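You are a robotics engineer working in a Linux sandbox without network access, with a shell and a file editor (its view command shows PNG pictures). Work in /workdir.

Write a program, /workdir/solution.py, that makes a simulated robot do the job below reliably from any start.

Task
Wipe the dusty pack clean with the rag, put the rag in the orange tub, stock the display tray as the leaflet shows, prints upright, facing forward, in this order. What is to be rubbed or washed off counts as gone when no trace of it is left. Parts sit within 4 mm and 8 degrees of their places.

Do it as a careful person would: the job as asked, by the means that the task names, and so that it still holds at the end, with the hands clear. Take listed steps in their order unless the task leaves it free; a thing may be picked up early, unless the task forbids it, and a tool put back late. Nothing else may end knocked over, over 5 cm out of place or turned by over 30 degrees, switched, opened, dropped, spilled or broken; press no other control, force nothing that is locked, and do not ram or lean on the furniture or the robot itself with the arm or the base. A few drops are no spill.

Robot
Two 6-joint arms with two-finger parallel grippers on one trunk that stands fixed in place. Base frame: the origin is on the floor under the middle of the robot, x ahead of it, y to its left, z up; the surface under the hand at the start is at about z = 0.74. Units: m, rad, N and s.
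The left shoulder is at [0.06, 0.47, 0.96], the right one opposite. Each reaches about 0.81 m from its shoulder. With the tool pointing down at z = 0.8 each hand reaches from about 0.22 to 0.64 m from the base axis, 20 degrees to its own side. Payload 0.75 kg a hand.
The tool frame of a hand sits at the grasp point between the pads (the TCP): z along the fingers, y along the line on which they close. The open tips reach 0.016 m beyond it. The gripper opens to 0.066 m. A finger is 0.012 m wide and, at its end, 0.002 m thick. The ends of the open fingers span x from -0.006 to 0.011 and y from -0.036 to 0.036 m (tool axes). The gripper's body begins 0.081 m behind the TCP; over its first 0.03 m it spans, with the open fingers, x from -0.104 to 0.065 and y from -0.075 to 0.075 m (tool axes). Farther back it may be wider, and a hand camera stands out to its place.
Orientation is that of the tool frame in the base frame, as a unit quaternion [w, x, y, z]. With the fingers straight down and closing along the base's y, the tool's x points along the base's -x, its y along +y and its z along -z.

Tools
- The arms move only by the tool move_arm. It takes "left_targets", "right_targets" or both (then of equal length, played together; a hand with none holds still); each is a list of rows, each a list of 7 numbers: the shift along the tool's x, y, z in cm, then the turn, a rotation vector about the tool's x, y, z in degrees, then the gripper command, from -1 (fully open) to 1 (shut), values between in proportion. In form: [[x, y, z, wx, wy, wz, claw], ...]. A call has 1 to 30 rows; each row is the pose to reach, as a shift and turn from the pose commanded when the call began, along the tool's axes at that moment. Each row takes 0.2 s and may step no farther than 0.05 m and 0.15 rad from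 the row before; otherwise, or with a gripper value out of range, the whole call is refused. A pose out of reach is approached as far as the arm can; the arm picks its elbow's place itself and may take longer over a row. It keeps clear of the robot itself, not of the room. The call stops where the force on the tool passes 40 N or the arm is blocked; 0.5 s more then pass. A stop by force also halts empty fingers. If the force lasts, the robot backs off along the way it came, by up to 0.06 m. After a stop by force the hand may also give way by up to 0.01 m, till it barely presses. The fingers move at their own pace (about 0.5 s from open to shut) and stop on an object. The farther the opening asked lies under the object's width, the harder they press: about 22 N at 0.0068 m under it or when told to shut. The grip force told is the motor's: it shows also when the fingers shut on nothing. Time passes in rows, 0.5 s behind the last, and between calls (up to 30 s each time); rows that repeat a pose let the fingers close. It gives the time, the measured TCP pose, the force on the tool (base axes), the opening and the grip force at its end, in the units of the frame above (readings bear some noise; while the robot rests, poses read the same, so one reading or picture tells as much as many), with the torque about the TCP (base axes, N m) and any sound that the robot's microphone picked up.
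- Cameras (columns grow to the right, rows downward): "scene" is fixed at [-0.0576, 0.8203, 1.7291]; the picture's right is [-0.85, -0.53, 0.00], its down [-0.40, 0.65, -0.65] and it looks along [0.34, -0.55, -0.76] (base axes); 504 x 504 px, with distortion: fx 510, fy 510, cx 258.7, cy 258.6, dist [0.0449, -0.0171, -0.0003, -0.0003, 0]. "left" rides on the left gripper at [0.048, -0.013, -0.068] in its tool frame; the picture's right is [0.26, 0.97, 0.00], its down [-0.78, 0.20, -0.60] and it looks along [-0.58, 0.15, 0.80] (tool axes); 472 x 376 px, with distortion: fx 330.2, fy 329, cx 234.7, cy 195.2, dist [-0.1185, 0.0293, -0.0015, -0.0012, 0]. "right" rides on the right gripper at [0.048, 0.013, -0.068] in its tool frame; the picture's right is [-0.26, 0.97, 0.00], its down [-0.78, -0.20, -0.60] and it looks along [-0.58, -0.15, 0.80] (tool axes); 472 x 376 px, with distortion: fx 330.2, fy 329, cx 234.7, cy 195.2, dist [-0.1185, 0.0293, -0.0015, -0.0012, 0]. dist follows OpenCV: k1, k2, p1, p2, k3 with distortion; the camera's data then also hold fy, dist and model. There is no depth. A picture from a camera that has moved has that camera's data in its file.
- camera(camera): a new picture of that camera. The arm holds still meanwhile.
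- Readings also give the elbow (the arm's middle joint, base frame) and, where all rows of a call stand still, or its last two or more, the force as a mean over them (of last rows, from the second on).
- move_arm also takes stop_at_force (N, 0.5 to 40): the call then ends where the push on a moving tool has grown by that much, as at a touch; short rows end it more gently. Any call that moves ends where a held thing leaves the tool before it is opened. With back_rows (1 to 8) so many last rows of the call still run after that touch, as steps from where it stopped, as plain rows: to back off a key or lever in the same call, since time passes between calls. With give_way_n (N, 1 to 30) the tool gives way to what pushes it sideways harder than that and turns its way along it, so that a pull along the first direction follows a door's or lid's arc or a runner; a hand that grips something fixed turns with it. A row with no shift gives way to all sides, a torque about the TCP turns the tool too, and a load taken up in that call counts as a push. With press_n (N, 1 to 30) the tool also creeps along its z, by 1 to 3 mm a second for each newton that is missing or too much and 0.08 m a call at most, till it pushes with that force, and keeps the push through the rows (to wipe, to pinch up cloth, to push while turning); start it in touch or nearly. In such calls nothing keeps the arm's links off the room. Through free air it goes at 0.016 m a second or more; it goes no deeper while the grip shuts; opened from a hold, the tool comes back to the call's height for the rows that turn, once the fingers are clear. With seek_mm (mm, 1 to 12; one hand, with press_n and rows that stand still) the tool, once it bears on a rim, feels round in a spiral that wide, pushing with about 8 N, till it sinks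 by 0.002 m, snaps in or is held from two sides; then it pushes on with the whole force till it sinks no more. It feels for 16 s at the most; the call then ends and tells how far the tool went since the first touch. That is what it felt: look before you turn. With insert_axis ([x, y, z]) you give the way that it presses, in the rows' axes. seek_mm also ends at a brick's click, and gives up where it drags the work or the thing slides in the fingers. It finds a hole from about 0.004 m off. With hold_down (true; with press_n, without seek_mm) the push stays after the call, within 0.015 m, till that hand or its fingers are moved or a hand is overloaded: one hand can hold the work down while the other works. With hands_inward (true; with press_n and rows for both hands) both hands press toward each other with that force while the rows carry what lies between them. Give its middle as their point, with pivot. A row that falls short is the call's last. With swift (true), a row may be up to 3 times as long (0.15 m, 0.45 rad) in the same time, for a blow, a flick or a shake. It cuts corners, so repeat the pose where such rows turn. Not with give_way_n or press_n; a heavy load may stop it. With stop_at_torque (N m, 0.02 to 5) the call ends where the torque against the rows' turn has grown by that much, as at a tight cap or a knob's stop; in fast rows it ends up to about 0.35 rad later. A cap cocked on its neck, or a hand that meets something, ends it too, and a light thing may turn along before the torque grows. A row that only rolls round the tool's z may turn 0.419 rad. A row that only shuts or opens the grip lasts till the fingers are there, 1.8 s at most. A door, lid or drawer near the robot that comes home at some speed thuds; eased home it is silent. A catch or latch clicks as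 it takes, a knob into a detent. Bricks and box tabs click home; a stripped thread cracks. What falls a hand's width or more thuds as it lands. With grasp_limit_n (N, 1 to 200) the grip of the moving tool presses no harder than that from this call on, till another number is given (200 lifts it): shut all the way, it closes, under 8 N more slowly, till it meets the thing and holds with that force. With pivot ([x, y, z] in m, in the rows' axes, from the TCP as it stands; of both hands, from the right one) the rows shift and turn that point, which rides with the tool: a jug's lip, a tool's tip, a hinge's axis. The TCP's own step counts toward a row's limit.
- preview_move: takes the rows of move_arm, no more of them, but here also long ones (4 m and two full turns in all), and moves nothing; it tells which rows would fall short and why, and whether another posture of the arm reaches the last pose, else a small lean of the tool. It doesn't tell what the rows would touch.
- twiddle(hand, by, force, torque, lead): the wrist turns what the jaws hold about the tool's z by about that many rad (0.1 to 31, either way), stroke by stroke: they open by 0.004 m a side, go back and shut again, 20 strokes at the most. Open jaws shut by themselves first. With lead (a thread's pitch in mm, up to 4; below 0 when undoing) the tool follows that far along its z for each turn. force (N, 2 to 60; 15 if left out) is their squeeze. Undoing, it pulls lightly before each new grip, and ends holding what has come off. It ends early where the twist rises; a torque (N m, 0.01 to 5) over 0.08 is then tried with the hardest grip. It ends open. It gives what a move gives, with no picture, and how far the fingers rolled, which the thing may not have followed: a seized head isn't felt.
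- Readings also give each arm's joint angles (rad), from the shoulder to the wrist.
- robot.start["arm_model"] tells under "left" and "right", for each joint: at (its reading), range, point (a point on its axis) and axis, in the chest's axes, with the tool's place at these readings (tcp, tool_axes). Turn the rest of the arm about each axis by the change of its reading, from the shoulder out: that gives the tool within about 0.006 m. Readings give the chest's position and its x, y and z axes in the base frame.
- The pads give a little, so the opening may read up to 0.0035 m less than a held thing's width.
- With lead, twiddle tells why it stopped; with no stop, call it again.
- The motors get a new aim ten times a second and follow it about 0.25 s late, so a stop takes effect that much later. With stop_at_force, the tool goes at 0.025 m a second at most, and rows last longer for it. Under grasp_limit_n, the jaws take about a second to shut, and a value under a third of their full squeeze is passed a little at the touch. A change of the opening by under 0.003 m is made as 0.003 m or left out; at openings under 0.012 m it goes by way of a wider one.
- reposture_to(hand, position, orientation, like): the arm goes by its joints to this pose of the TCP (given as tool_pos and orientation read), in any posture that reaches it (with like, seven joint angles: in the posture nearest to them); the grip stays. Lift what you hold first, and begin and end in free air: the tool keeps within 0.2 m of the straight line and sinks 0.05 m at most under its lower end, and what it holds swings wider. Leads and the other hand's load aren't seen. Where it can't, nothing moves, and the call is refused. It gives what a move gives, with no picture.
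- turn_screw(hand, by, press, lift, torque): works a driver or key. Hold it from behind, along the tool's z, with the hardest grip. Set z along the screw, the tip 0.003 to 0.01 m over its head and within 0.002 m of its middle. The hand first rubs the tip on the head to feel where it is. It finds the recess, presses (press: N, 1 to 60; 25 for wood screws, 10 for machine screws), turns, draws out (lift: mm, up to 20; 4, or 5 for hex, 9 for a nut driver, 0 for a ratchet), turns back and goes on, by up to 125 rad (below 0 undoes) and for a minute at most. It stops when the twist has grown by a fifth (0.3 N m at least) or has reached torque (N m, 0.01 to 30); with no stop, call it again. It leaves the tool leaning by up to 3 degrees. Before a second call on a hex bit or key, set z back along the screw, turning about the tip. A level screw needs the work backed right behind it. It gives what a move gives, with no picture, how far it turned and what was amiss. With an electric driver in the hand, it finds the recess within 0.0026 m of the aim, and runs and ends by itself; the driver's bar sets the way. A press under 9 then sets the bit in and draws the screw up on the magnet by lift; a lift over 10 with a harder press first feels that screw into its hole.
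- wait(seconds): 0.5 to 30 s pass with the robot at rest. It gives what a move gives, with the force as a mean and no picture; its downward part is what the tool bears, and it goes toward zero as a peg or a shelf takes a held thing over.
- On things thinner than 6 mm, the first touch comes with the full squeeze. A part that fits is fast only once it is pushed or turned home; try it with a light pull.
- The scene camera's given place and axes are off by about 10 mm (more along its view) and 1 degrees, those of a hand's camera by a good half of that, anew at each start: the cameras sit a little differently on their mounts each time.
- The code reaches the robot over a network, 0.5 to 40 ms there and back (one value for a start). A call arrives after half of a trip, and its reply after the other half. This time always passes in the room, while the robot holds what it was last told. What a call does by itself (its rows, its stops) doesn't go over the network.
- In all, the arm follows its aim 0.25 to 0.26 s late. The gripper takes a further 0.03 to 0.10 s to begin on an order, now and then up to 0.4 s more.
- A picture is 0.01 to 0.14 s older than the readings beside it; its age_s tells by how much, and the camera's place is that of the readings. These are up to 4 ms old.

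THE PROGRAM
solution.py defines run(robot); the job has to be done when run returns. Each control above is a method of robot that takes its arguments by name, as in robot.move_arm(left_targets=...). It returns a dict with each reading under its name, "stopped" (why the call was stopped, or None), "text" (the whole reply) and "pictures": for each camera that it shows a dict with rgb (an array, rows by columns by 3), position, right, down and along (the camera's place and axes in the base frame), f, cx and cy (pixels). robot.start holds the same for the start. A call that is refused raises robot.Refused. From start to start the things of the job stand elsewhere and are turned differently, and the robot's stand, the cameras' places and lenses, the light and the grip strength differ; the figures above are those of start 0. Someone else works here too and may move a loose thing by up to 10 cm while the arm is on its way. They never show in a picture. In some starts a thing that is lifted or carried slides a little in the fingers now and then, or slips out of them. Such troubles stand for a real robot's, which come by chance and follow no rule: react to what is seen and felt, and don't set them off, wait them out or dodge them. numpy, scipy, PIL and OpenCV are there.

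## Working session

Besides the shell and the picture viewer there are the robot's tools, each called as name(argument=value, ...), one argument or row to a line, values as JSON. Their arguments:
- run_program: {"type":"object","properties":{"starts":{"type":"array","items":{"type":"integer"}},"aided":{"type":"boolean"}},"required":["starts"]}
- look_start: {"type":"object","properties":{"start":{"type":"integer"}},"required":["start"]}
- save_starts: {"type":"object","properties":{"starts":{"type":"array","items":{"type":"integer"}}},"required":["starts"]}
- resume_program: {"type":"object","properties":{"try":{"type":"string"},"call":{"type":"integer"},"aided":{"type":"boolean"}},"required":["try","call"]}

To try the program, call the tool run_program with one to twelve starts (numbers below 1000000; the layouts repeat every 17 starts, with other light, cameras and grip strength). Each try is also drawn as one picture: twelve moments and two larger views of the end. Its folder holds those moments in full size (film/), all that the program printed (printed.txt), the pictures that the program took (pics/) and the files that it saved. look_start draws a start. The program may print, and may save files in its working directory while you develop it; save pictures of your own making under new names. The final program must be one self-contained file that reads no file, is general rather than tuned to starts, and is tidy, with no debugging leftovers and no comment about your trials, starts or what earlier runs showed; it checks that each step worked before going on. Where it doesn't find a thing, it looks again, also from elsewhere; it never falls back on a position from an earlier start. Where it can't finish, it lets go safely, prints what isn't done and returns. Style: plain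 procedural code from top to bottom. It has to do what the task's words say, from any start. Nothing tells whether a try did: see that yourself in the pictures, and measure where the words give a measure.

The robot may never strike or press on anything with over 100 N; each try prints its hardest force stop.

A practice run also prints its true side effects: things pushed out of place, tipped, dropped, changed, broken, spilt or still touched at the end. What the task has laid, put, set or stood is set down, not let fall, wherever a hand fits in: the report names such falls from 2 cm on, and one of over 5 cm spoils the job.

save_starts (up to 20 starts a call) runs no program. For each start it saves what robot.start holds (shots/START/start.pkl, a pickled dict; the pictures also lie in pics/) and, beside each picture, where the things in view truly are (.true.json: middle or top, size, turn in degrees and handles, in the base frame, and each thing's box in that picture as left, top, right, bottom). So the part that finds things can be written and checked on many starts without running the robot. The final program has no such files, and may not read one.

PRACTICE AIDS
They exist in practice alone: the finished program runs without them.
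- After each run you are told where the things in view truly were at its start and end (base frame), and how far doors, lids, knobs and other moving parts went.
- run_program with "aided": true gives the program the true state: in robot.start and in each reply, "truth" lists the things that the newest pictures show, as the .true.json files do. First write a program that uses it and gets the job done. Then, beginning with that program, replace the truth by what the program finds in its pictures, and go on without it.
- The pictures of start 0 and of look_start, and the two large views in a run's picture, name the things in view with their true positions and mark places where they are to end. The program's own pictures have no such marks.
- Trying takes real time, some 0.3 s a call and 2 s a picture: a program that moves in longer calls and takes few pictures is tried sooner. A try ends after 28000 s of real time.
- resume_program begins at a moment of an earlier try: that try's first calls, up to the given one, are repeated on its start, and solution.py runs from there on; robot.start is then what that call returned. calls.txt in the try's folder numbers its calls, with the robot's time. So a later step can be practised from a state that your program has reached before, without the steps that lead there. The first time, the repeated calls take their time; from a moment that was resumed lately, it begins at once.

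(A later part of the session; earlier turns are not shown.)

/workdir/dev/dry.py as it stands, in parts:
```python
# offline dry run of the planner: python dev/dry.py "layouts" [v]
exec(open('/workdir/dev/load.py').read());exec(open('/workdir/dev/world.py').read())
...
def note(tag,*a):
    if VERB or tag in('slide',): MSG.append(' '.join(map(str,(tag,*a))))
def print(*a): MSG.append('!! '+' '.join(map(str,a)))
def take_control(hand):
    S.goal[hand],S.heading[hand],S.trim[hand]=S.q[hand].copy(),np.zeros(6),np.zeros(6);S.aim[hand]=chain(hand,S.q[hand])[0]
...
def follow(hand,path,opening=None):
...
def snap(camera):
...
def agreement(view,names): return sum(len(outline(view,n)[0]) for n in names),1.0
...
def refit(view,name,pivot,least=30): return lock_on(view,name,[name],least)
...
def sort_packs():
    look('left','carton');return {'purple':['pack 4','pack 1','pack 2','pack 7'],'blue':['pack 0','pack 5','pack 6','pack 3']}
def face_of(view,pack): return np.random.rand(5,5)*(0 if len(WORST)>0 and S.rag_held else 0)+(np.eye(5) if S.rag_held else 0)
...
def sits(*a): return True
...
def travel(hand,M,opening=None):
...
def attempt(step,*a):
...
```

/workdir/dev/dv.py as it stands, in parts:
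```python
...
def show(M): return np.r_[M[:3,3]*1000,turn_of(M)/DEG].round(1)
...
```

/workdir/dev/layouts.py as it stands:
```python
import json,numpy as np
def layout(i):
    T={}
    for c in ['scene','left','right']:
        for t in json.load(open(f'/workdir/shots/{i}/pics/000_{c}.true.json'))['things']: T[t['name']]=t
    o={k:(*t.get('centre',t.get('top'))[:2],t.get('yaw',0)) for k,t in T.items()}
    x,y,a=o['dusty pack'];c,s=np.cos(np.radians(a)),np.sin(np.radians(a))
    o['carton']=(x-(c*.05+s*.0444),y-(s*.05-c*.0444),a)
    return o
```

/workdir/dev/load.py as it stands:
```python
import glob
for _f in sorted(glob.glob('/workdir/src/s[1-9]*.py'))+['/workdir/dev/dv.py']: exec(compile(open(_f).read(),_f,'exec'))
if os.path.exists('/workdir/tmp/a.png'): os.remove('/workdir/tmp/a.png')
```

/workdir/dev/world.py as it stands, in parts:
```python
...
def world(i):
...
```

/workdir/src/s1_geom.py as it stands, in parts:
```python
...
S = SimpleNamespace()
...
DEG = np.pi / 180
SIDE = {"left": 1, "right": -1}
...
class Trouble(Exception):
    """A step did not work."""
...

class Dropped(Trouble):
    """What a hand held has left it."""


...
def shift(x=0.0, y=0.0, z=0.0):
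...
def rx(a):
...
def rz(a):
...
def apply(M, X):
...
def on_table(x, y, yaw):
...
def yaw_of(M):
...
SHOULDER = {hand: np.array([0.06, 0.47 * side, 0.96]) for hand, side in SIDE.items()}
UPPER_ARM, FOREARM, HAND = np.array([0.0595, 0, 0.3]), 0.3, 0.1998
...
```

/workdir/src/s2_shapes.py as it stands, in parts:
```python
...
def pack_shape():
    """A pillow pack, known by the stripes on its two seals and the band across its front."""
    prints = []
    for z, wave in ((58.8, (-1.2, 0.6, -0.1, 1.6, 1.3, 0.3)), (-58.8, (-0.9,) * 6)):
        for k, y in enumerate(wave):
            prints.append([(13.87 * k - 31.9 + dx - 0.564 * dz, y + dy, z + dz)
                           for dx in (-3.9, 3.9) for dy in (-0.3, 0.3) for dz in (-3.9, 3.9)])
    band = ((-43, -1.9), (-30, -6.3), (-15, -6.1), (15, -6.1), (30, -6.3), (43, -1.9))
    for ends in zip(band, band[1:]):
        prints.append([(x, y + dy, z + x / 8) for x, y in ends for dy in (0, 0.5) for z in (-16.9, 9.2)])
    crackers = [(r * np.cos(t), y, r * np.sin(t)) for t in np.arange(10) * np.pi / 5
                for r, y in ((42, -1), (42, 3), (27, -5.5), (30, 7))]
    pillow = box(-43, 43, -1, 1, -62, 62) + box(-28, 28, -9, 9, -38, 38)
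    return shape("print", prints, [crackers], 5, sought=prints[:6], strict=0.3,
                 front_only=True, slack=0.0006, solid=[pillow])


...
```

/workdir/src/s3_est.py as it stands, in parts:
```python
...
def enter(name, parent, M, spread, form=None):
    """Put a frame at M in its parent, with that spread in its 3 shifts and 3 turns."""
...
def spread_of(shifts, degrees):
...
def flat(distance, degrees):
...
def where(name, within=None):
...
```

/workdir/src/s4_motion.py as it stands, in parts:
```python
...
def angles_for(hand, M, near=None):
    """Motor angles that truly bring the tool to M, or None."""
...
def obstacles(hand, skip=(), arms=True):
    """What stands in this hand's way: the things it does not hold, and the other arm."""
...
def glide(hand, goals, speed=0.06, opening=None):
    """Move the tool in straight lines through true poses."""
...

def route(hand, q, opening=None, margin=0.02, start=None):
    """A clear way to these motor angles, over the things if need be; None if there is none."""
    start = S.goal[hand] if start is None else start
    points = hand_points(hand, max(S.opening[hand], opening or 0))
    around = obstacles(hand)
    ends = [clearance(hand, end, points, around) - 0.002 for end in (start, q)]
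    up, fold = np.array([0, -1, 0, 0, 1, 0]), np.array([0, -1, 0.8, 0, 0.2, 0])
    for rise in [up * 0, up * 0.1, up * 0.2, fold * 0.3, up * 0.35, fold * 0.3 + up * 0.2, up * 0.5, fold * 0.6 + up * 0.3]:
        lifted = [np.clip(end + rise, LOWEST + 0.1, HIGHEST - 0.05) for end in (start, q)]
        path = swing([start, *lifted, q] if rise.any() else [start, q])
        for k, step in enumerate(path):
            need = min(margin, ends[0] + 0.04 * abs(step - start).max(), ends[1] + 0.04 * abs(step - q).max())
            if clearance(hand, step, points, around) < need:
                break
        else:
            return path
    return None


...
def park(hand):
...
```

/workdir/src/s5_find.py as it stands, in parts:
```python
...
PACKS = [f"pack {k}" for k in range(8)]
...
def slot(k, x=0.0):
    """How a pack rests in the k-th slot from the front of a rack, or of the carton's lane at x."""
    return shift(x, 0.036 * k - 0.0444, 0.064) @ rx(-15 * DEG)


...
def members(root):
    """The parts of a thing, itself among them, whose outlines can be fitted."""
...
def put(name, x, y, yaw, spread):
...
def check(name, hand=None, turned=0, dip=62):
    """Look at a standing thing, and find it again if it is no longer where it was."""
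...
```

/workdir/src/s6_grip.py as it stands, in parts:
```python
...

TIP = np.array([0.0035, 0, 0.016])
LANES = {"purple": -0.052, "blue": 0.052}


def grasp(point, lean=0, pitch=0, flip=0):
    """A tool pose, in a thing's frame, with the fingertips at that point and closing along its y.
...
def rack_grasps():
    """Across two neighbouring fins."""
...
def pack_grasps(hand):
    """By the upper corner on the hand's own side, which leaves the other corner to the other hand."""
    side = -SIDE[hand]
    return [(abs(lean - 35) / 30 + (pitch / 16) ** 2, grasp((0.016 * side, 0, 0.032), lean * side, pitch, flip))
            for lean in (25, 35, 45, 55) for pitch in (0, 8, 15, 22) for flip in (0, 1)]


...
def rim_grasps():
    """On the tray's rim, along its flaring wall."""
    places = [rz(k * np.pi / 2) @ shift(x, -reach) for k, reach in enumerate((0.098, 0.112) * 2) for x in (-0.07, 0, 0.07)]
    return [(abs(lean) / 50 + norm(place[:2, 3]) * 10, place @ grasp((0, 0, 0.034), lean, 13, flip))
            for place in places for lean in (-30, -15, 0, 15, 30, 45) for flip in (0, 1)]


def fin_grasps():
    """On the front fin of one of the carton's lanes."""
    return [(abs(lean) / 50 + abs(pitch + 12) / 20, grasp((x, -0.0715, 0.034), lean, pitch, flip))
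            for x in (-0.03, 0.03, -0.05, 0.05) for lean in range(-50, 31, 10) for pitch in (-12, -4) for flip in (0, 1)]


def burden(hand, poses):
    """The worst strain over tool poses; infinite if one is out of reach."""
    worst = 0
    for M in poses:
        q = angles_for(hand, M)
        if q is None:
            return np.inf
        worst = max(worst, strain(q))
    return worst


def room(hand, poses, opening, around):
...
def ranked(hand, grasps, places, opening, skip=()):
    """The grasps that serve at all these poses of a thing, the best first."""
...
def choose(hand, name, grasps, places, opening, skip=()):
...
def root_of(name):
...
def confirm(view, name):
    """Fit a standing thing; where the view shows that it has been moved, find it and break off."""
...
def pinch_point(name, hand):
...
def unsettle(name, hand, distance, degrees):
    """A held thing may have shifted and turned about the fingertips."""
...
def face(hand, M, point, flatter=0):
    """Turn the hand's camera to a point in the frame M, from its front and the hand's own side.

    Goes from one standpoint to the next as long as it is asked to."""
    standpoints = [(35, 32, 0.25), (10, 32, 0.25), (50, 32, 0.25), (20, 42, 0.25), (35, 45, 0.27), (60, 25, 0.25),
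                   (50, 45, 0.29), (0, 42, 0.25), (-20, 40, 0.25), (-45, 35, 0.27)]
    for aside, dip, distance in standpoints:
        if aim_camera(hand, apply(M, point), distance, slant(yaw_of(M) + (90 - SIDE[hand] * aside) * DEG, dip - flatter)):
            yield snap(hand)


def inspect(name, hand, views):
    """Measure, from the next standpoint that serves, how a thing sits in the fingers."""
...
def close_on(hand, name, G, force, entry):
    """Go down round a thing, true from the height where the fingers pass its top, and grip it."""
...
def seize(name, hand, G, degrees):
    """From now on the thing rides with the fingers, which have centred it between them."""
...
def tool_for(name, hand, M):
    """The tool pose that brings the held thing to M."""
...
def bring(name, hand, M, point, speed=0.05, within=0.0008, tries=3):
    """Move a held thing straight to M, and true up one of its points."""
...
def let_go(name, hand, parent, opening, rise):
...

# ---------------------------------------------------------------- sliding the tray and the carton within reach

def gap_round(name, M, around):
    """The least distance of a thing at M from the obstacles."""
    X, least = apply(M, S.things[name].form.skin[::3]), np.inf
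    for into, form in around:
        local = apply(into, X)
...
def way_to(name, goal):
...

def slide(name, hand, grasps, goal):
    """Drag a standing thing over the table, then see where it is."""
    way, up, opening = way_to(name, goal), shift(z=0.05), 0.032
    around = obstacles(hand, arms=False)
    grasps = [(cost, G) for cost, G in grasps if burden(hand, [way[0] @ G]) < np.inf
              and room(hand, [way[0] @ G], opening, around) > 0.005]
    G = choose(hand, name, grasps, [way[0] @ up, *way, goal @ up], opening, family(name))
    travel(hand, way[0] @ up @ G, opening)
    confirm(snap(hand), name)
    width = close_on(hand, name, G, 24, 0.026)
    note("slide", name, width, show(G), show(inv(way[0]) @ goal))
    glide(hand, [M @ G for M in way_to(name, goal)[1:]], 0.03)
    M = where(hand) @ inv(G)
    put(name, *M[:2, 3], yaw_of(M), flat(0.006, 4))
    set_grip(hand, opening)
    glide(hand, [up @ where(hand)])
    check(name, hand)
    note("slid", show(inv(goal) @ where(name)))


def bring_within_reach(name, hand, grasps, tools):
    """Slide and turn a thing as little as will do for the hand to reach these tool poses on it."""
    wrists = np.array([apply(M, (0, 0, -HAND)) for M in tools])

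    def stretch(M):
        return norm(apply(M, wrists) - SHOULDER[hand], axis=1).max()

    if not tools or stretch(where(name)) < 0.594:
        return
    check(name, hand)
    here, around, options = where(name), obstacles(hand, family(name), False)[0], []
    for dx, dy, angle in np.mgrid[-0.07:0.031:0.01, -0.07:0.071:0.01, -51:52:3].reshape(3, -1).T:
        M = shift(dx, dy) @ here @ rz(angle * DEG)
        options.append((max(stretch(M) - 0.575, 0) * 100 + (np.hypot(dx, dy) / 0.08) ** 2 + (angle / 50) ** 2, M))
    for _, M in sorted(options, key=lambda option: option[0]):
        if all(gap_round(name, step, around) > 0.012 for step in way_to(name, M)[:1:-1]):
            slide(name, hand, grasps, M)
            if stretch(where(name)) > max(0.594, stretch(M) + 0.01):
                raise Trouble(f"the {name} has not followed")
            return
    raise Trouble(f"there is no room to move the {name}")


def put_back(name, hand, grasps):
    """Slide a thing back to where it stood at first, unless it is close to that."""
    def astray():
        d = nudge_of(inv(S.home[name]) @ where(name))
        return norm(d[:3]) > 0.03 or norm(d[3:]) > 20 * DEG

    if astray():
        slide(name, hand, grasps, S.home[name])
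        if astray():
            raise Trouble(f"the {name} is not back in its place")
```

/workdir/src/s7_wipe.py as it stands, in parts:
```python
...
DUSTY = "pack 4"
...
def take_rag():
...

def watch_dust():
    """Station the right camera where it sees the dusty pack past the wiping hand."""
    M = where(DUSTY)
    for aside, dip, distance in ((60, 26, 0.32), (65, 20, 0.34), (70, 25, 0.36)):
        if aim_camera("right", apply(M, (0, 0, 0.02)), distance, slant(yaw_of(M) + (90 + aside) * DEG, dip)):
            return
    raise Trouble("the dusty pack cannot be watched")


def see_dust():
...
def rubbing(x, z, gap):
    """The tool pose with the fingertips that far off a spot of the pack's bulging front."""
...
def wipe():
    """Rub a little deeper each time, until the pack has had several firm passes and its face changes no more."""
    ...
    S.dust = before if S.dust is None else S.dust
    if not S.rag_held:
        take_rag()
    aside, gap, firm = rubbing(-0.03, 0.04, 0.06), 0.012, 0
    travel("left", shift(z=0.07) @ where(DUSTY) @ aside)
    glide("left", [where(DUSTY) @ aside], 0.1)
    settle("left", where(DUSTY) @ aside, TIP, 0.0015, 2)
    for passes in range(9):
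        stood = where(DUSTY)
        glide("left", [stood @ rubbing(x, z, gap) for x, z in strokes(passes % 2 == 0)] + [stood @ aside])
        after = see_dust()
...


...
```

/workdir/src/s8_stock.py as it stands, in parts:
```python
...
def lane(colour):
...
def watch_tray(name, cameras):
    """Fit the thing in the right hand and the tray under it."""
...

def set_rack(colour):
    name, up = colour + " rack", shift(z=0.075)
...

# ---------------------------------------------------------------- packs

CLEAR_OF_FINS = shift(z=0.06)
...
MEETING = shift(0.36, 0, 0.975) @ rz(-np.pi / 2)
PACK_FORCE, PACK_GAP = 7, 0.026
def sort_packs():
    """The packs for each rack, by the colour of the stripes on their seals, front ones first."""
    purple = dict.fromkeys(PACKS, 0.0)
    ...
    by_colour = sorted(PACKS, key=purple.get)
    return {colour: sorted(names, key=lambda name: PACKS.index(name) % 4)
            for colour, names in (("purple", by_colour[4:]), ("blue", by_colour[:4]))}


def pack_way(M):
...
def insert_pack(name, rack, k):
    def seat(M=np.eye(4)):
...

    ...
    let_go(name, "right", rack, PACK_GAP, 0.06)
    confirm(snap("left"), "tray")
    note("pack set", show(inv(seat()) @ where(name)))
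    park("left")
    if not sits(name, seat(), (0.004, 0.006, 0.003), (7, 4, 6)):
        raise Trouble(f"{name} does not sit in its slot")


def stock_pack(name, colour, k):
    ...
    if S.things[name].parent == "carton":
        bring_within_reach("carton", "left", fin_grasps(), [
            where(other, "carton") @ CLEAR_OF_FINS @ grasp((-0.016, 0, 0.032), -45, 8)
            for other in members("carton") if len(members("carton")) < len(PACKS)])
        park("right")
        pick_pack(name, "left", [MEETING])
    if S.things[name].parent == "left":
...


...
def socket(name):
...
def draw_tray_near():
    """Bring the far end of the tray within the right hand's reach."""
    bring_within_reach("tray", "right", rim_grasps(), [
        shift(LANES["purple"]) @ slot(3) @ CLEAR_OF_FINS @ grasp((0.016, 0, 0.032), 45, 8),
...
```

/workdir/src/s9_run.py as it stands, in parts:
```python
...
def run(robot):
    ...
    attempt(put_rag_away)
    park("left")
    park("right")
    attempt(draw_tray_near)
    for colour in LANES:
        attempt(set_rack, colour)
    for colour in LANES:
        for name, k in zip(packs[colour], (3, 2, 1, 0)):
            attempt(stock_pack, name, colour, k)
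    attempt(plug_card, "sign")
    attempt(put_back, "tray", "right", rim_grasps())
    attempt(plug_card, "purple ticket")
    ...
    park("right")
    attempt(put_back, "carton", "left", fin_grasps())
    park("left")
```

View /workdir/tmp/a.png

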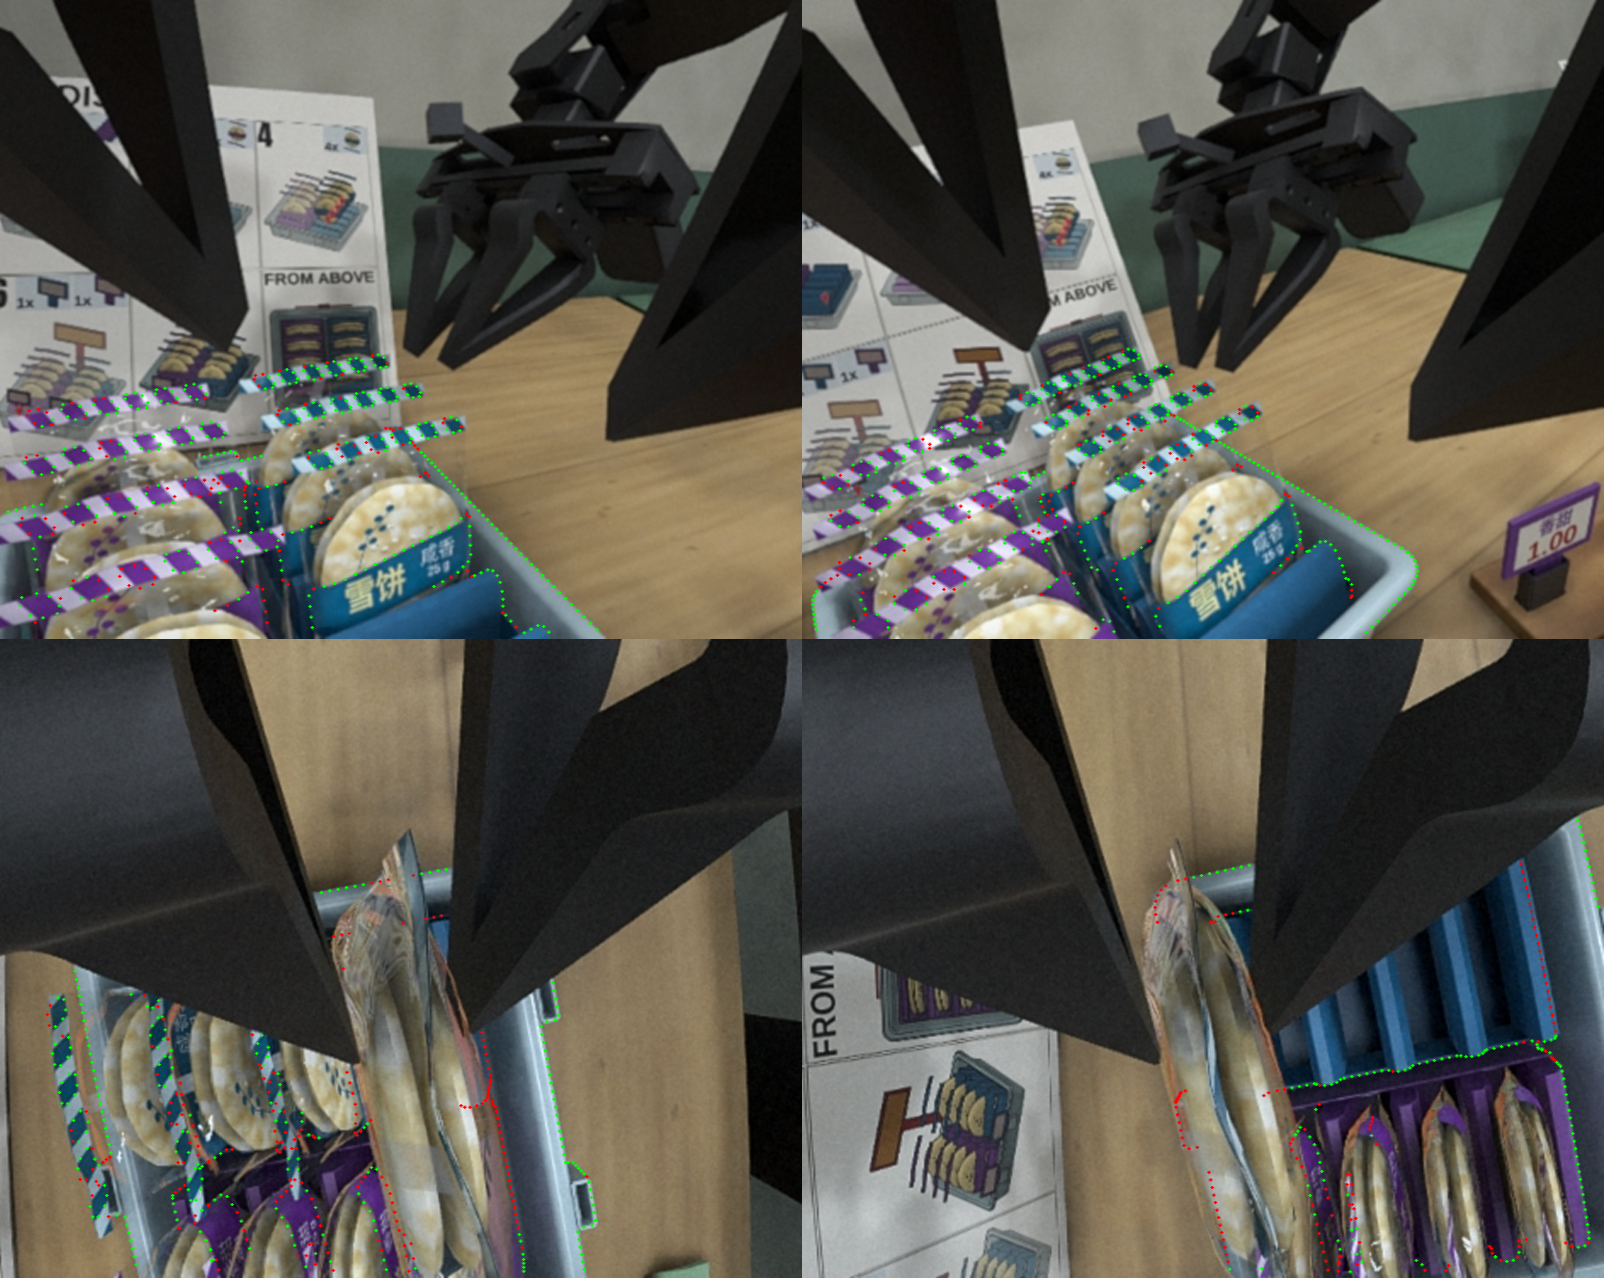

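```bash
cd /workdir && python - <<'E'
import re
def sub(f,a,b,n=1):
    s=open(f).read();assert a in s,(f,a);open(f,'w').write(s.replace(a,b) if n==0 else s.replace(a,b,n))
# pack model
sub('src/s2_shapes.py',"prints.append([(x, y + dy, z + x / 8) for x, y in ends for dy in (0, 0.5) for z in (-16.9, 9.2)])","prints.append([(x, y + dy, z + x / 8) for x, y in ends for dy in (-0.8, -0.3) for z in (-17.8, 8.3)])")
sub('src/s5_find.py',"return shift(x, 0.036 * k - 0.0444, 0.064) @ rx(-15 * DEG)","return shift(x, 0.036 * k - 0.0444, 0.0622) @ rx(-15.5 * DEG)")
# route
sub('src/s4_motion.py','''def route(hand, q, opening=None, margin=0.02, start=None):
    """A clear way to these motor angles, over the things if need be; None if there is none."""
    start = S.goal[hand] if start is None else start
''','''def route(hand, q, opening=None, margin=0.02):
    """A clear way to these motor angles, over the things if need be; None if there is none."""
    start = S.goal[hand]
''')
sub('src/s4_motion.py','''    q = angles_for(hand, M)
    path = None if q is None else route(hand, q, opening)
    if path is None:
        raise Trouble(f"no clear way for the {hand} arm")
    follow(hand, path, opening)
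''','''    q = angles_for(hand, M)
    for margin in (0.02, 0.012, 0.005) if q is not None else ():
        path = route(hand, q, opening, margin)
        if path:
            return follow(hand, path, opening)
    raise Trouble(f"no clear way for the {hand} arm")
''')
sub('src/s6_grip.py','''    places = [rz(k * np.pi / 2) @ shift(x, -reach) for k, reach in enumerate((0.098, 0.112) * 2) for x in (-0.07, 0, 0.07)]
''','''    sides = ((0.098, (0,)), (0.112, (-0.07, 0, 0.07)), (0.098, (-0.07, 0.07)), (0.112, (-0.07, 0, 0.07)))
    places = [rz(k * np.pi / 2) @ shift(x, -reach) for k, (reach, spots) in enumerate(sides) for x in spots]
''')
sub('src/s6_grip.py','''    """On the tray's rim, along its flaring wall."""''','''    """On the tray's rim, along its flaring wall and away from its sockets."""''')
sub('src/s6_grip.py','''    """On the front fin of one of the carton's lanes."""
    return [(abs(lean) / 50 + abs(pitch + 12) / 20, grasp((x, -0.0715, 0.034), lean, pitch, flip))
            for x in (-0.03, 0.03, -0.05, 0.05) for lean in range(-50, 31, 10) for pitch in (-12, -4) for flip in (0, 1)]
''','''    """On one of the fins of the carton's left lane."""
    return [(abs(lean) / 100 + abs(pitch + 14) / 20 + abs(x) * 10 + abs(fin - 2), grasp((x, 0.036 * fin - 0.0715, 0.036), lean, pitch, flip))
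            for fin in range(4) for x in (-0.03, -0.055, -0.075) for lean in range(-65, 0, 10) for pitch in (-14, -4) for flip in (0, 1)]
''')
sub('src/s6_grip.py',"for lean in (25, 35, 45, 55) for pitch in (0, 8, 15, 22) for flip in (0, 1)]","for lean in (25, 35, 45, 55, 62) for pitch in (0, 8, 15, 22) for flip in (0, 1)]")
sub('src/s6_grip.py','''def bring_within_reach(name, hand, grasps, tools):
    """Slide and turn a thing as little as will do for the hand to reach these tool poses on it."""
    wrists = np.array([apply(M, (0, 0, -HAND)) for M in tools])

    def stretch(M):
        return norm(apply(M, wrists) - SHOULDER[hand], axis=1).max()

    if not tools or stretch(where(name)) < 0.594:
        return
    check(name, hand)
''','''def stretch(hand, M, tools):
    """How far from the shoulder the wrist is at the farthest of these tool poses on a thing at M."""
    return norm(apply(M, np.array(tools)[:, :3] @ (0, 0, -HAND, 1)) - SHOULDER[hand], axis=1).max()


def bring_within_reach(name, hand, grasps, tools):
    """Slide and turn a thing as little as will do for the hand to reach these tool poses on it."""
    if stretch(hand, where(name), tools) < REACH:
        return
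    check(name, hand)
''')
sub('src/s6_grip.py',"max(stretch(M) - 0.575, 0) * 100","max(stretch(hand, M, tools) - REACH + 0.016, 0) * 100")
sub('src/s6_grip.py',"if stretch(where(name)) > max(0.594, stretch(M) + 0.01):","if stretch(hand, where(name), tools) > max(REACH, stretch(hand, M, tools) + 0.01):")
sub('src/s6_grip.py',"TIP = np.array([0.0035, 0, 0.016])\n","TIP = np.array([0.0035, 0, 0.016])\nREACH = 0.594\n")
sub('src/s8_stock.py','''        bring_within_reach("carton", "left", fin_grasps(), [
            where(other, "carton") @ CLEAR_OF_FINS @ grasp((-0.016, 0, 0.032), -45, 8)
            for other in members("carton") if len(members("carton")) < len(PACKS)])
        park("right")
''','''        park("right")
        tools = {other: where(other, "carton") @ CLEAR_OF_FINS @ grasp((-0.016, 0, 0.032), -55, 12)
                 for other in members("carton")}
        if len(tools) == 1:
            put_back("carton", "left", fin_grasps())
        elif len(tools) < 6 and stretch("left", where("carton"), [tools[name]]) > REACH:
            bring_within_reach("carton", "left", fin_grasps(), list(tools.values()))
''')
sub('src/s8_stock.py','''    """The packs for each rack, by the colour of the stripes on their seals, front ones first."""''','''    """The packs for each rack, by the colour of the stripes on their seals.

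    They are taken front first, but the one nearest to the left hand stays to the last."""''')
sub('src/s8_stock.py',"key=lambda name: PACKS.index(name) % 4)","key=lambda name: (name == PACKS[0], PACKS.index(name) % 4))")
sub('src/s9_run.py','''    attempt(put_back, "carton", "left", fin_grasps())
    park("left")
''','''    park("left")
''')
sub('src/s7_wipe.py','''    watch_dust()
    before = see_dust()
    S.dust = before if S.dust is None else S.dust
    if not S.rag_held:
        take_rag()
    aside, gap, firm = rubbing(-0.03, 0.04, 0.06), 0.012, 0
    travel("left", shift(z=0.07) @ where(DUSTY) @ aside)
''','''    if not S.rag_held:
        park("right")
        take_rag()
    aside, gap, firm = rubbing(-0.03, 0.04, 0.06), 0.012, 0
    travel("left", shift(z=0.1) @ where(DUSTY) @ aside)
    watch_dust()
    before = see_dust()
    S.dust = before if S.dust is None else S.dust
''')
# racks
s=open('src/s8_stock.py').read()
a=s.index('def set_rack(colour):');b=s.index('# ---------------------------------------------------------------- packs')
s=s[:a]+'''def rests(name, parent, seat, spread, cameras):
    """Whether the pictures bear out that a thing just let go rests in its seat."""
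    enter(name, parent, inv(where(parent)) @ seat, spread)
    fits = []
    for camera in cameras:
        view = snap(camera)
        confirm(view, "tray")
        fits.append(agreement(view, [name]))
    note("rests", name, str(fits), show(inv(seat) @ where(name)))
    return sum(count * (share - 0.5) for count, share in fits) > 0


def rack_way(M):
    return [M, shift(z=0.075) @ M]


def pick_rack(name, onward):
    root = root_of(name)
    G = choose("right", name, rack_grasps(), rack_way(where(name)) + rack_way(onward), 0.064)
    travel("right", rack_way(where(name))[1] @ G, 0.064)
    confirm(snap("right"), root)
    if not 0.044 < close_on("right", name, G, 20, 0.022) < 0.057:
        raise Trouble(f"the {name} is not in the fingers")
    seize(name, "right", G, 2.5)
    glide("right", rack_way(where("right"))[1:])
    refit(snap("right"), name, pinch_point(name, "right"))


def serves(name, *places):
    """Whether one grasp on a rack serves at all these places."""
    return any(True for _ in ranked("right", rack_grasps(), sum(map(rack_way, places), []), 0.064, [name]))


def turn_rack(name, goal):
    """Set a rack down on a free spot nearby, turned so that it can be carried to the goal from there."""
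    here, around = where(name), obstacles("right", [name], False)[0]
    spots = [(abs(turned) / 900 + np.hypot(x - here[0, 3], y - here[1, 3]), on_table(x, y, yaw_of(here) + turned * DEG))
             for x, y, turned in np.mgrid[0.36:0.6:0.04, -0.64:-0.2:0.04, -150:181:30].reshape(3, -1).T]
    for _, M in sorted(spots, key=lambda spot: spot[0]):
        if gap_round(name, M, around) > 0.02 and serves(name, M, goal) and serves(name, here, M):
            pick_rack(name, M)
            travel("right", tool_for(name, "right", rack_way(M)[1]))
            glide("right", [tool_for(name, "right", M @ shift(z=-0.002))], 0.03)
            let_go(name, "right", None, 0.064, 0.08)
            put(name, *M[:2, 3], yaw_of(M), flat(0.004, 3))
            note("rack turned", show(inv(here) @ M))
            return check(name)
    raise Trouble(f"there is no spot to turn the {name}")


def set_rack(colour):
    name = colour + " rack"
    if S.things[name].parent != "right":
        check(root_of(name))
        if not serves(name, where(name), lane(colour)):
            turn_rack(name, lane(colour))
        pick_rack(name, lane(colour))
    travel("right", tool_for(name, "right", rack_way(lane(colour))[1]))
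    unsettle(name, "right", 0.001, 2)
    confirm(inspect(name, "right", face("left", lane(colour), (0, 0, 0.07))), "tray")
    for height in (0.06, 0.018):
        watch_tray(name, SIDE)
        bring(name, "right", lane(colour) @ shift(z=height), (0, 0, 0))
    glide("right", [tool_for(name, "right", lane(colour) @ shift(z=-0.003))], 0.03)
    watch_tray(name, ["left"])
    note("rack down", show(inv(lane(colour)) @ where(name)))
    if not sits(name, lane(colour), 0.004, 4):
        glide("right", rack_way(where("right"))[1:])
        raise Trouble(f"the {name} does not go down")
    let_go(name, "right", "tray", 0.064, 0.08)
    if not rests(name, "tray", lane(colour), flat(0.0012, 0.7), SIDE):
        raise Lost(name)
    park("left")
    if not sits(name, lane(colour), 0.003, 3):
        raise Trouble(f"the {name} does not sit in its lane")


'''+s[b:]
s=s.replace('''    confirm(snap("left"), "tray")
    note("pack set", show(inv(seat()) @ where(name)))
    park("left")
    if not sits(name, seat(), (0.004, 0.006, 0.003), (7, 4, 6)):
        raise Trouble(f"{name} does not sit in its slot")
''','''    if not rests(name, rack, seat(rx(-1.5 * DEG)), spread_of((0.0015, 0.0007, 0.0007), (1, 0.5, 0.7)), ["left"]):
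        raise Lost(name)
    park("left")
''')
s=s.replace('''    confirm(snap("left"), "tray")
    note("card set", show(inv(socket(name)) @ where(name)))
    park("left")
    if not sits(name, socket(name), 0.0035, 7):
        raise Trouble(f"the {name} does not sit in its socket")
''','''    if not rests(name, "tray", socket(name), spread_of(0.0007, (2.5, 1.5, 2)), ["left"]):
        raise Lost(name)
    park("left")
''')
open('src/s8_stock.py','w').write(s)
sub('src/s1_geom.py','''class Dropped(Trouble):''','''class Lost(Trouble):
    """A thing that was let go does not rest where it should."""


class Dropped(Trouble):''')
sub('dev/dry.py',"return {'purple':['pack 4','pack 1','pack 2','pack 7'],'blue':['pack 0','pack 5','pack 6','pack 3']}","return {'purple':['pack 4','pack 1','pack 2','pack 7'],'blue':['pack 5','pack 6','pack 3','pack 0']}")
sub('dev/dry.py',"tag in('slide',)","tag in('slide','rack turned')")
sub('dev/dry.py',"def print(*a)","def rests(name,parent,seat,spread,cams):\n    enter(name,parent,inv(where(parent))@seat,spread);n=sum(agreement(snap(c),[name])[0] for c in cams)\n    if n<30: MSG.append(f'few samples {name} {n}')\n    return True\ndef print(*a)")
E
cat > dry.sh <<'E'
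#!/bin/bash
cd /workdir; export OMP_NUM_THREADS=1
python dev/dry.py "list($1)[::2]" $2 > tmp/d0.txt 2>&1 &
python dev/dry.py "list($1)[1::2]" $2 > tmp/d1.txt 2>&1; wait; cat tmp/d0.txt tmp/d1.txt
E
chmod +x dry.sh; ./dry.sh "range(17)"
```

```text
== 0 sim 904s cpu 13 worst [(-9, 'l', 'close_on<pick_pack'), (-8, 'l', 'pick_pack<stock_pack'), (1, 'l', 'close_on<pick_pack')]
   !! The wiping shows no clear end in the pictures.
== 2 sim 889s cpu 13 worst [(-2, 'l', 'close_on<pick_pack'), (0, 'l', 'pick_pack<stock_pack'), (1, 'l', 'close_on<pick_pack')]
   !! The wiping shows no clear end in the pictures.
== 4 sim 953s cpu 14 worst [(-5, 'l', 'close_on<pick_pack'), (1, 'l', 'close_on<pick_pack'), (2, 'l', 'close_on<slide')]
   !! The wiping shows no clear end in the pictures.
   slide carton 0.009 [-83.8   3.8  49.4  -6.8 134.2 -16.5] [-30.9   6.8   0.    0.    0.   21. ]
   slide carton 0.009 [-83.8   3.8  49.4  -6.8 134.2 -16.5] [ 26.4 -17.4   0.    0.    0.  -21. ]
== 6 sim 893s cpu 13 worst [(1, 'l', 'close_on<pick_pack'), (4, 'l', 'pick_pack<stock_pack'), (5, 'l', 'close_on<pick_pack')]
   !! The wiping shows no clear end in the pictures.
== 8 sim 921s cpu 14 worst [(-5, 'l', 'close_on<pick_pack'), (-2, 'l', 'close_on<pick_pack'), (0, 'l', 'pick_pack<stock_pack')]
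   !! The wiping shows no clear end in the pictures.
   slide carton 0.009 [-83.8   3.8  49.4  -6.8 134.2 -16.5] [ -0.7 -10.    0.    0.    0.    9. ]
== 10 sim 888s cpu 13 worst [(-9, 'l', 'close_on<pick_pack'), (-8, 'l', 'pick_pack<stock_pack'), (-4, 'l', 'close_on<pick_pack')]
   !! The wiping shows no clear end in the pictures.
== 12 sim 899s cpu 12 worst [(1, 'l', 'close_on<pick_pack'), (3, 'l', 'pick_pack<stock_pack'), (4, 'l', 'close_on<pick_pack')]
   !! The wiping shows no clear end in the pictures.
== 14 sim 886s cpu 12 worst [(1, 'l', 'close_on<pick_pack'), (3, 'l', 'pick_pack<stock_pack'), (5, 'l', 'close_on<pick_pack')]
   !! The wiping shows no clear end in the pictures.
== 16 sim 388s cpu 5 worst [(-1, 'l', 'close_on<pick_pack'), (6, 'l', 'pick_pack<stock_pack'), (7, 'r', 'insert_pack<stock_pack')]
   !! The wiping shows no clear end in the pictures.
   slide tray 0.009 [ 115.6    3.5   49.6  120.4 -120.4  -13.7] [ -0. -30.   0.   0.   0. -27.]
   !! stock_pack ('pack 2',) carton
   CRASH Moved('carton')[('run', 56), ('attempt', 59), ('stock_pack', 209), ('pick_pack', 137)]
== 1 sim 912s cpu 13 worst [(-3, 'l', 'close_on<pick_pack'), (-2, 'l', 'close_on<pick_pack'), (0, 'l', 'pick_pack<stock_pack')]
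   !! The wiping shows no clear end in the pictures.
== 3 sim 913s cpu 13 worst [(-6, 'l', 'close_on<pick_pack'), (0, 'l', 'pick_pack<stock_pack'), (1, 'l', 'close_on<pick_pack')]
   !! The wiping shows no clear end in the pictures.
== 5 sim 315s cpu 4 worst [(1, 'l', 'close_on<pick_pack'), (7, 'l', 'pick_pack<stock_pack'), (11, 'r', 'close_on<pick_rack')]
   !! The wiping shows no clear end in the pictures.
   slide tray 0.009 [ 115.6  -66.5   49.6  120.4 -120.4  -13.7] [ -4.2 -29.7   0.    0.    0.  -36. ]
   !! stock_pack ('pack 1',) carton
   CRASH Moved('carton')[('run', 56), ('attempt', 59), ('stock_pack', 209), ('pick_pack', 137)]
== 7 sim 360s cpu 4 worst [(-2, 'l', 'close_on<pick_pack'), (6, 'l', 'pick_pack<stock_pack'), (10, 'r', 'insert_pack<stock_pack')]
   !! The wiping shows no clear end in the pictures.
   !! stock_pack ('pack 2',) the left hand has no way to hold the pack 2
   CRASH Trouble('the left hand has no way to hold the pack 2')[('run', 56), ('attempt', 59), ('stock_pack', 209), ('pick_pack', 134), ('choose', 79)]
== 9 sim 1008s cpu 14 worst [(-5, 'l', 'close_on<pick_pack'), (1, 'l', 'close_on<pick_pack'), (2, 'l', 'pick_pack<stock_pack')]
   !! The wiping shows no clear end in the pictures.
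== 11 sim 338s cpu 5 worst [(1, 'l', 'close_on<pick_pack'), (8, 'l', 'pick_pack<stock_pack'), (14, 'r', 'close_on<pick_rack')]
   !! The wiping shows no clear end in the pictures.
   slide tray 0.009 [ 115.6  -66.5   49.6  120.4 -120.4  -13.7] [-20. -50.   0.   0.   0. -33.]
   rack turned [-74.5 -23.4   0.    0.    0.    0. ]
   !! stock_pack ('pack 1',) carton
   CRASH Moved('carton')[('run', 56), ('attempt', 59), ('stock_pack', 209), ('pick_pack', 137)]
== 13 sim 939s cpu 15 worst [(-2, 'l', 'close_on<pick_pack'), (0, 'l', 'pick_pack<stock_pack'), (2, 'l', 'close_on<slide')]
   !! The wiping shows no clear end in the pictures.
   slide carton 0.009 [-83.8   3.8  49.4  -6.8 134.2 -16.5] [ -9.5 -10.5   0.    0.    0.   12. ]
== 15 sim 729s cpu 10 worst [(-7, 'l', 'close_on<pick_pack'), (-4, 'l', 'close_on<pick_pack'), (-4, 'l', 'pick_pack<stock_pack')]
   !! The wiping shows no clear end in the pictures.
   slide tray 0.009 [  -3.5 -101.6   49.6 -167.    -0.    -0. ] [-19.6 -20.3   0.    0.    0.  -18. ]
   slide carton 0.009 [-87.    1.3  47.1 168.    1.8  53. ] [-30.5  29.5   0.    0.    0.   39. ]
   !! stock_pack ('pack 3',) carton
   CRASH Moved('carton')[('run', 56), ('attempt', 59), ('stock_pack', 209), ('pick_pack', 137)]
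```

```bash
cd /workdir && cat > tmp/t5.py <<'E'
exec(open('/workdir/dev/load.py').read());exec(open('/workdir/dev/world.py').read())
for i in (5,7,11,15,16):
    world(i);print(i,'leaflet',S.things['leaflet'].known,show(where('leaflet')))
    for n in ('pack 4','pack 1','pack 2','pack 7'):
        M=where(n);ar=obstacles('left',PACKS,False);out=[]
        for c,G in pack_grasps('left'):
            b=[burden('left',[W@G]) for W in pack_way(M)+[MEETING]]
            if max(b)<np.inf: out.append((round(c+max(b),1),round(room('left',[W@G for W in pack_way(M)],PACK_GAP,ar)*1000)))
        print('  ',n,M[:2,3],sorted(out)[:5],[round(stretch('left',W,[grasp((-0.016,0,0.032),-55,22)]),3) for W in pack_way(M)])
E
python tmp/t5.py | sed 's/np.float64//g'
```

```text
5 leaflet True [754. 106. 740.   0.   0. -96.]
   pack 4 [0.55 0.22] [(0.2, 42), (0.2, 42), (0.3, 39), (0.3, 39), ((0.5), 40)] [(0.488), (0.508), (0.463)]
   pack 1 [0.59 0.32] [((0.9), 41), ((0.9), 42), (0.9, 44), (0.9, 44), ((1.0), 41)] [(0.523), (0.542), (0.497)]
   pack 2 [0.62 0.32] [((2.2), 42), ((2.3), 42), ((2.5), 42), ((2.5), 42), ((2.5), 43)] [(0.559), (0.578), (0.532)]
   pack 7 [0.66 0.22] [] [(0.596), (0.614), (0.568)]
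7 leaflet True [826. -38. 740.   0.   0. -87.]
   pack 4 [0.56 0.15] [((1.3), 29), ((1.3), 43), ((1.4), 35), ((1.4), 43), ((1.4), 44)] [(0.532), (0.55), (0.505)]
   pack 1 [0.61 0.25] [((2.5), 42), ((2.5), 42), ((2.8), 42), ((2.8), 42), ((2.9), 43)] [(0.563), (0.582), (0.536)]
   pack 2 [0.64 0.24] [] [(0.599), (0.618), (0.571)]
   pack 7 [0.67 0.14] [] [(0.639), (0.657), (0.61)]
11 leaflet True [778.  82. 740.   0.   0. -90.]
   pack 4 [0.56 0.22] [(0.2, 42), (0.2, 42), (0.3, 39), (0.3, 39), ((0.5), 40)] [(0.486), (0.505), (0.462)]
   pack 1 [0.59 0.32] [((0.6), 41), (0.6, 41), ((0.6), 42), ((0.6), 42), (0.9, 44)] [(0.512), (0.531), (0.486)]
   pack 2 [0.63 0.33] [((1.9), 42), ((1.9), 43), ((1.9), 44), ((2.0), 42), ((2.0), 43)] [(0.548), (0.567), (0.521)]
   pack 7 [0.67 0.23] [] [(0.592), (0.611), (0.565)]
15 leaflet True [ 838. -116.  740.    0.    0.  -90.]
   pack 4 [0.56 0.1 ] [((1.0), 29), ((1.1), 35), (1.2, 43), ((1.3), 19), ((1.3), 41)] [(0.526), (0.544), (0.502)]
   pack 1 [0.6 0.2] [((1.6), 43), ((1.7), 41), ((1.7), 42), ((1.7), 43), ((1.7), 43)] [(0.539), (0.558), (0.513)]
   pack 2 [0.63 0.2 ] [((3.6), 42), ((3.7), 42), ((3.8), 41), ((3.8), 41), ((4.1), 41)] [(0.575), (0.594), (0.548)]
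   pack 7 [0.67 0.1 ] [] [(0.63), (0.648), (0.602)]
16 leaflet True [832.  52. 740.   0.   0. -90.]
   pack 4 [0.57 0.19] [((0.5), 42), (0.6, 41), (0.6, 41), ((0.6), 42), ((0.7), 28)] [(0.5), (0.519), (0.476)]
   pack 1 [0.6  0.29] [((0.9), 41), (0.9, 44), (0.9, 44), ((1.0), 41), ((1.0), 41)] [(0.521), (0.54), (0.495)]
   pack 2 [0.64 0.29] [((2.4), 42), ((2.5), 42), ((2.5), 43), ((2.6), 42), ((2.6), 42)] [(0.557), (0.576), (0.53)]
   pack 7 [0.68 0.2 ] [] [(0.606), (0.624), (0.578)]
```

```bash
cd /workdir && cat > dev/sub.py <<'E'
def sub(f,a,b,n=1):
    f='/workdir/'+f;s=open(f).read();assert a in s,(f,a);open(f,'w').write(s.replace(a,b) if n==0 else s.replace(a,b,n))
def block(f,start,end,new):
    f='/workdir/'+f;s=open(f).read();a=s.index(start);b=s.index(end,a+1) if end else len(s);open(f,'w').write(s[:a]+new+s[b:])
E
python - <<'E'
exec(open('dev/sub.py').read())
block('src/s6_grip.py','def fin_grasps():','def burden(','''def fin_grasps():
    """Across the two front fins of the carton's left lane."""
    return [(abs(lean) / 100 + abs(pitch + 4) / 25 + abs(x) * 10, grasp((x, -0.052, 0.039), lean, pitch, flip))
            for x in (-0.06, -0.075) for lean in range(-65, -30, 10) for pitch in (4, -4, -14) for flip in (0, 1)]


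''')
sub('src/s6_grip.py','''sliding the tray and the carton within reach

''','''sliding the tray and the carton within reach

SLIDING = {"tray": ("right", rim_grasps, 0.03), "carton": ("left", fin_grasps, 0.064)}


''')
sub('src/s6_grip.py','''def slide(name, hand, grasps, goal):
    """Drag a standing thing over the table, then see where it is."""
    way, up, opening = way_to(name, goal), shift(z=0.05), 0.032
    around = obstacles(hand, arms=False)
    grasps = [(cost, G) for cost, G in grasps if''','''def slide(name, goal):
    """Drag a standing thing over the table, then see where it is."""
    hand, grasps, opening = SLIDING[name]
    way, up, around = way_to(name, goal), shift(z=0.05), obstacles(hand, arms=False)
    grasps = [(cost, G) for cost, G in grasps() if''')
sub('src/s6_grip.py','''def bring_within_reach(name, hand, grasps, tools):
    """Slide and turn a thing as little as will do for the hand to reach these tool poses on it."""
''','''def bring_within_reach(name, tools):
    """Slide and turn a thing as little as will do for the hand to reach these tool poses on it."""
    hand = SLIDING[name][0]
''')
sub('src/s6_grip.py',"slide(name, hand, grasps, M)","slide(name, M)")
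sub('src/s6_grip.py',"def put_back(name, hand, grasps):","def put_back(name):")
sub('src/s6_grip.py',"slide(name, hand, grasps, S.home[name])","slide(name, S.home[name])")
sub('src/s8_stock.py','put_back("carton", "left", fin_grasps())','put_back("carton")')
sub('src/s8_stock.py','elif len(tools) < 6 and','elif PACKS[1] not in tools and')
sub('src/s8_stock.py','bring_within_reach("carton", "left", fin_grasps(), list','bring_within_reach("carton", list')
sub('src/s8_stock.py','bring_within_reach("tray", "right", rim_grasps(), [','bring_within_reach("tray", [')
sub('src/s9_run.py','attempt(put_back, "tray", "right", rim_grasps())','attempt(put_back, "tray")')
sub('src/s6_grip.py','''(-20, 40, 0.25), (-45, 35, 0.27)]''','''(-20, 40, 0.25), (-45, 35, 0.27),
                   (45, 28, 0.33), (25, 28, 0.33), (60, 28, 0.34), (45, 22, 0.42), (30, 22, 0.42)]''')
sub('dev/dry.py',"def print(*a): MSG","def print(*a):\n    if 'wiping' not in a[0]: MSG")
E
./dry.sh "[4,5,7,8,11,13,15,16]"
```

```text
== 4 sim 424s cpu 6 worst [(1, 'l', 'close_on<pick_pack'), (6, 'r', 'insert_pack<stock_pack'), (8, 'l', 'pick_pack<stock_pack')]
      travel [ 0.66  0.2   1.53 -0.02  1.13  0.3 ] -> [ 0.27  0.67  1.43  0.7   1.11 -1.73] [183, 179, 179, 174, 169, 171, 166, 162, 161, 122, 59, 52, 45, 38, 32, 25, 19, 13, 6, 0, -6, -6, -1, 4, 8]
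   !! stock_pack ('pack 7',) no clear way for the left arm
   CRASH Trouble('no clear way for the left arm')[('run', 56), ('attempt', 60), ('stock_pack', 208), ('bring_within_reach', 247), ('slide', 217), ('travel', 50), ('travel', 229)]
== 7 sim 363s cpu 6 worst [(-2, 'l', 'close_on<pick_pack'), (6, 'l', 'pick_pack<stock_pack'), (10, 'r', 'insert_pack<stock_pack')]
      travel [0.48 0.27 1.43 0.02 1.17 0.11] -> [ 0.16  0.82  1.13  0.65  1.28 -1.71] [183, 181, 177, 172, 171, 167, 161, 160, 157, 59, 51, 43, 36, 28, 21, 14, 8, 1, -5, -4, 0, 4, 8]
   !! stock_pack ('pack 2',) no clear way for the left arm
   CRASH Trouble('no clear way for the left arm')[('run', 56), ('attempt', 60), ('stock_pack', 208), ('bring_within_reach', 247), ('slide', 217), ('travel', 50), ('travel', 229)]
== 11 sim 489s cpu 9 worst [(1, 'l', 'close_on<pick_pack'), (6, 'l', 'close_on<pick_pack'), (7, 'r', 'insert_pack<stock_pack')]
   slide tray 0.009 [ 115.6  -66.5   49.6  120.4 -120.4  -13.7] [-20. -50.   0.   0.   0. -33.]
   rack turned [-74.5 -23.4   0.    0.    0.    0. ]
      travel [ 0.45  0.19  1.54 -0.09  1.17  0.06] -> [ 0.04  0.66  1.44  0.69  1.13 -1.76] [185, 185, 180, 175, 172, 172, 167, 162, 161, 62, 55, 48, 41, 34, 28, 21, 15, 8, 2, -5, -7, -2, 3, 8]
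   !! stock_pack ('pack 7',) no clear way for the left arm
   CRASH Trouble('no clear way for the left arm')[('run', 56), ('attempt', 60), ('stock_pack', 208), ('bring_within_reach', 247), ('slide', 217), ('travel', 50), ('travel', 229)]
== 15 sim 385s cpu 8 worst [(-7, 'l', 'close_on<pick_pack'), (-3, 'l', 'pick_pack<stock_pack'), (10, 'r', 'insert_pack<stock_pack')]
   slide tray 0.009 [  -3.5 -101.6   49.6 -167.    -0.    -0. ] [-19.6 -20.3   0.    0.    0.  -18. ]
      travel [ 0.6   0.34  1.33 -0.03  1.2   0.29] -> [ 0.26  0.78  1.22  0.68  1.14 -1.6 ] [182, 177, 172, 171, 167, 162, 159, 159, 154, 62, 55, 48, 41, 34, 27, 20, 14, 8, 1, -5, -6, -1, 4, 8]
   !! stock_pack ('pack 2',) no clear way for the left arm
   CRASH Trouble('no clear way for the left arm')[('run', 56), ('attempt', 60), ('stock_pack', 208), ('bring_within_reach', 247), ('slide', 217), ('travel', 50), ('travel', 229)]
== 5 sim 386s cpu 6 worst [(1, 'l', 'close_on<pick_pack'), (7, 'l', 'pick_pack<stock_pack'), (7, 'r', 'insert_pack<stock_pack')]
   slide tray 0.009 [ 115.6  -66.5   49.6  120.4 -120.4  -13.7] [ -4.2 -29.7   0.    0.    0.  -36. ]
      travel [ 0.41  0.14  1.61 -0.07  1.15 -0.04] -> [ 0.03  0.68  1.41  0.67  1.19 -1.81] [187, 181, 179, 177, 172, 168, 169, 163, 158, 59, 51, 44, 37, 30, 23, 16, 9, 3, -4, -6, -1, 3, 8]
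   !! stock_pack ('pack 2',) no clear way for the left arm
   CRASH Trouble('no clear way for the left arm')[('run', 56), ('attempt', 60), ('stock_pack', 208), ('bring_within_reach', 247), ('slide', 217), ('travel', 50), ('travel', 229)]
== 8 sim 430s cpu 7 worst [(-2, 'l', 'close_on<pick_pack'), (0, 'l', 'pick_pack<stock_pack'), (6, 'l', 'close_on<pick_pack')]
      travel [ 0.69  0.24  1.48 -0.07  1.16  0.46] -> [ 0.29  0.6   1.56  0.75  0.96 -1.63] [181, 181, 177, 172, 170, 170, 166, 162, 158, 162, 65, 59, 53, 47, 41, 35, 29, 23, 17, 11, 6, -1, -7, -7, -1, 3, 8]
   !! stock_pack ('pack 7',) no clear way for the left arm
   CRASH Trouble('no clear way for the left arm')[('run', 56), ('attempt', 60), ('stock_pack', 208), ('bring_within_reach', 247), ('slide', 217), ('travel', 50), ('travel', 229)]
== 13 sim 436s cpu 8 worst [(-2, 'l', 'close_on<pick_pack'), (0, 'l', 'pick_pack<stock_pack'), (6, 'r', 'insert_pack<stock_pack')]
      travel [ 0.6   0.16  1.59 -0.05  1.14  0.22] -> [ 0.19  0.63  1.5   0.7   1.1  -1.77] [186, 181, 177, 177, 172, 167, 170, 166, 161, 122, 60, 53, 46, 39, 32, 26, 20, 13, 7, 1, -6, -6, -1, 3, 8]
   !! stock_pack ('pack 7',) no clear way for the left arm
   CRASH Trouble('no clear way for the left arm')[('run', 56), ('attempt', 60), ('stock_pack', 208), ('bring_within_reach', 247), ('slide', 217), ('travel', 50), ('travel', 229)]
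== 16 sim 386s cpu 7 worst [(-1, 'l', 'close_on<pick_pack'), (6, 'l', 'pick_pack<stock_pack'), (7, 'r', 'insert_pack<stock_pack')]
   slide tray 0.009 [ 115.6    3.5   49.6  120.4 -120.4  -13.7] [ -0. -30.   0.   0.   0. -27.]
      travel [0.44 0.22 1.51 0.   1.14 0.19] -> [ 0.1   0.7   1.37  0.69  1.13 -1.7 ] [187, 182, 177, 176, 172, 167, 163, 164, 159, 59, 51, 44, 37, 30, 23, 16, 9, 3, -4, -6, -1, 3, 8]
   !! stock_pack ('pack 2',) no clear way for the left arm
   CRASH Trouble('no clear way for the left arm')[('run', 56), ('attempt', 60), ('stock_pack', 208), ('bring_within_reach', 247), ('slide', 217), ('travel', 50), ('travel', 229)]
```

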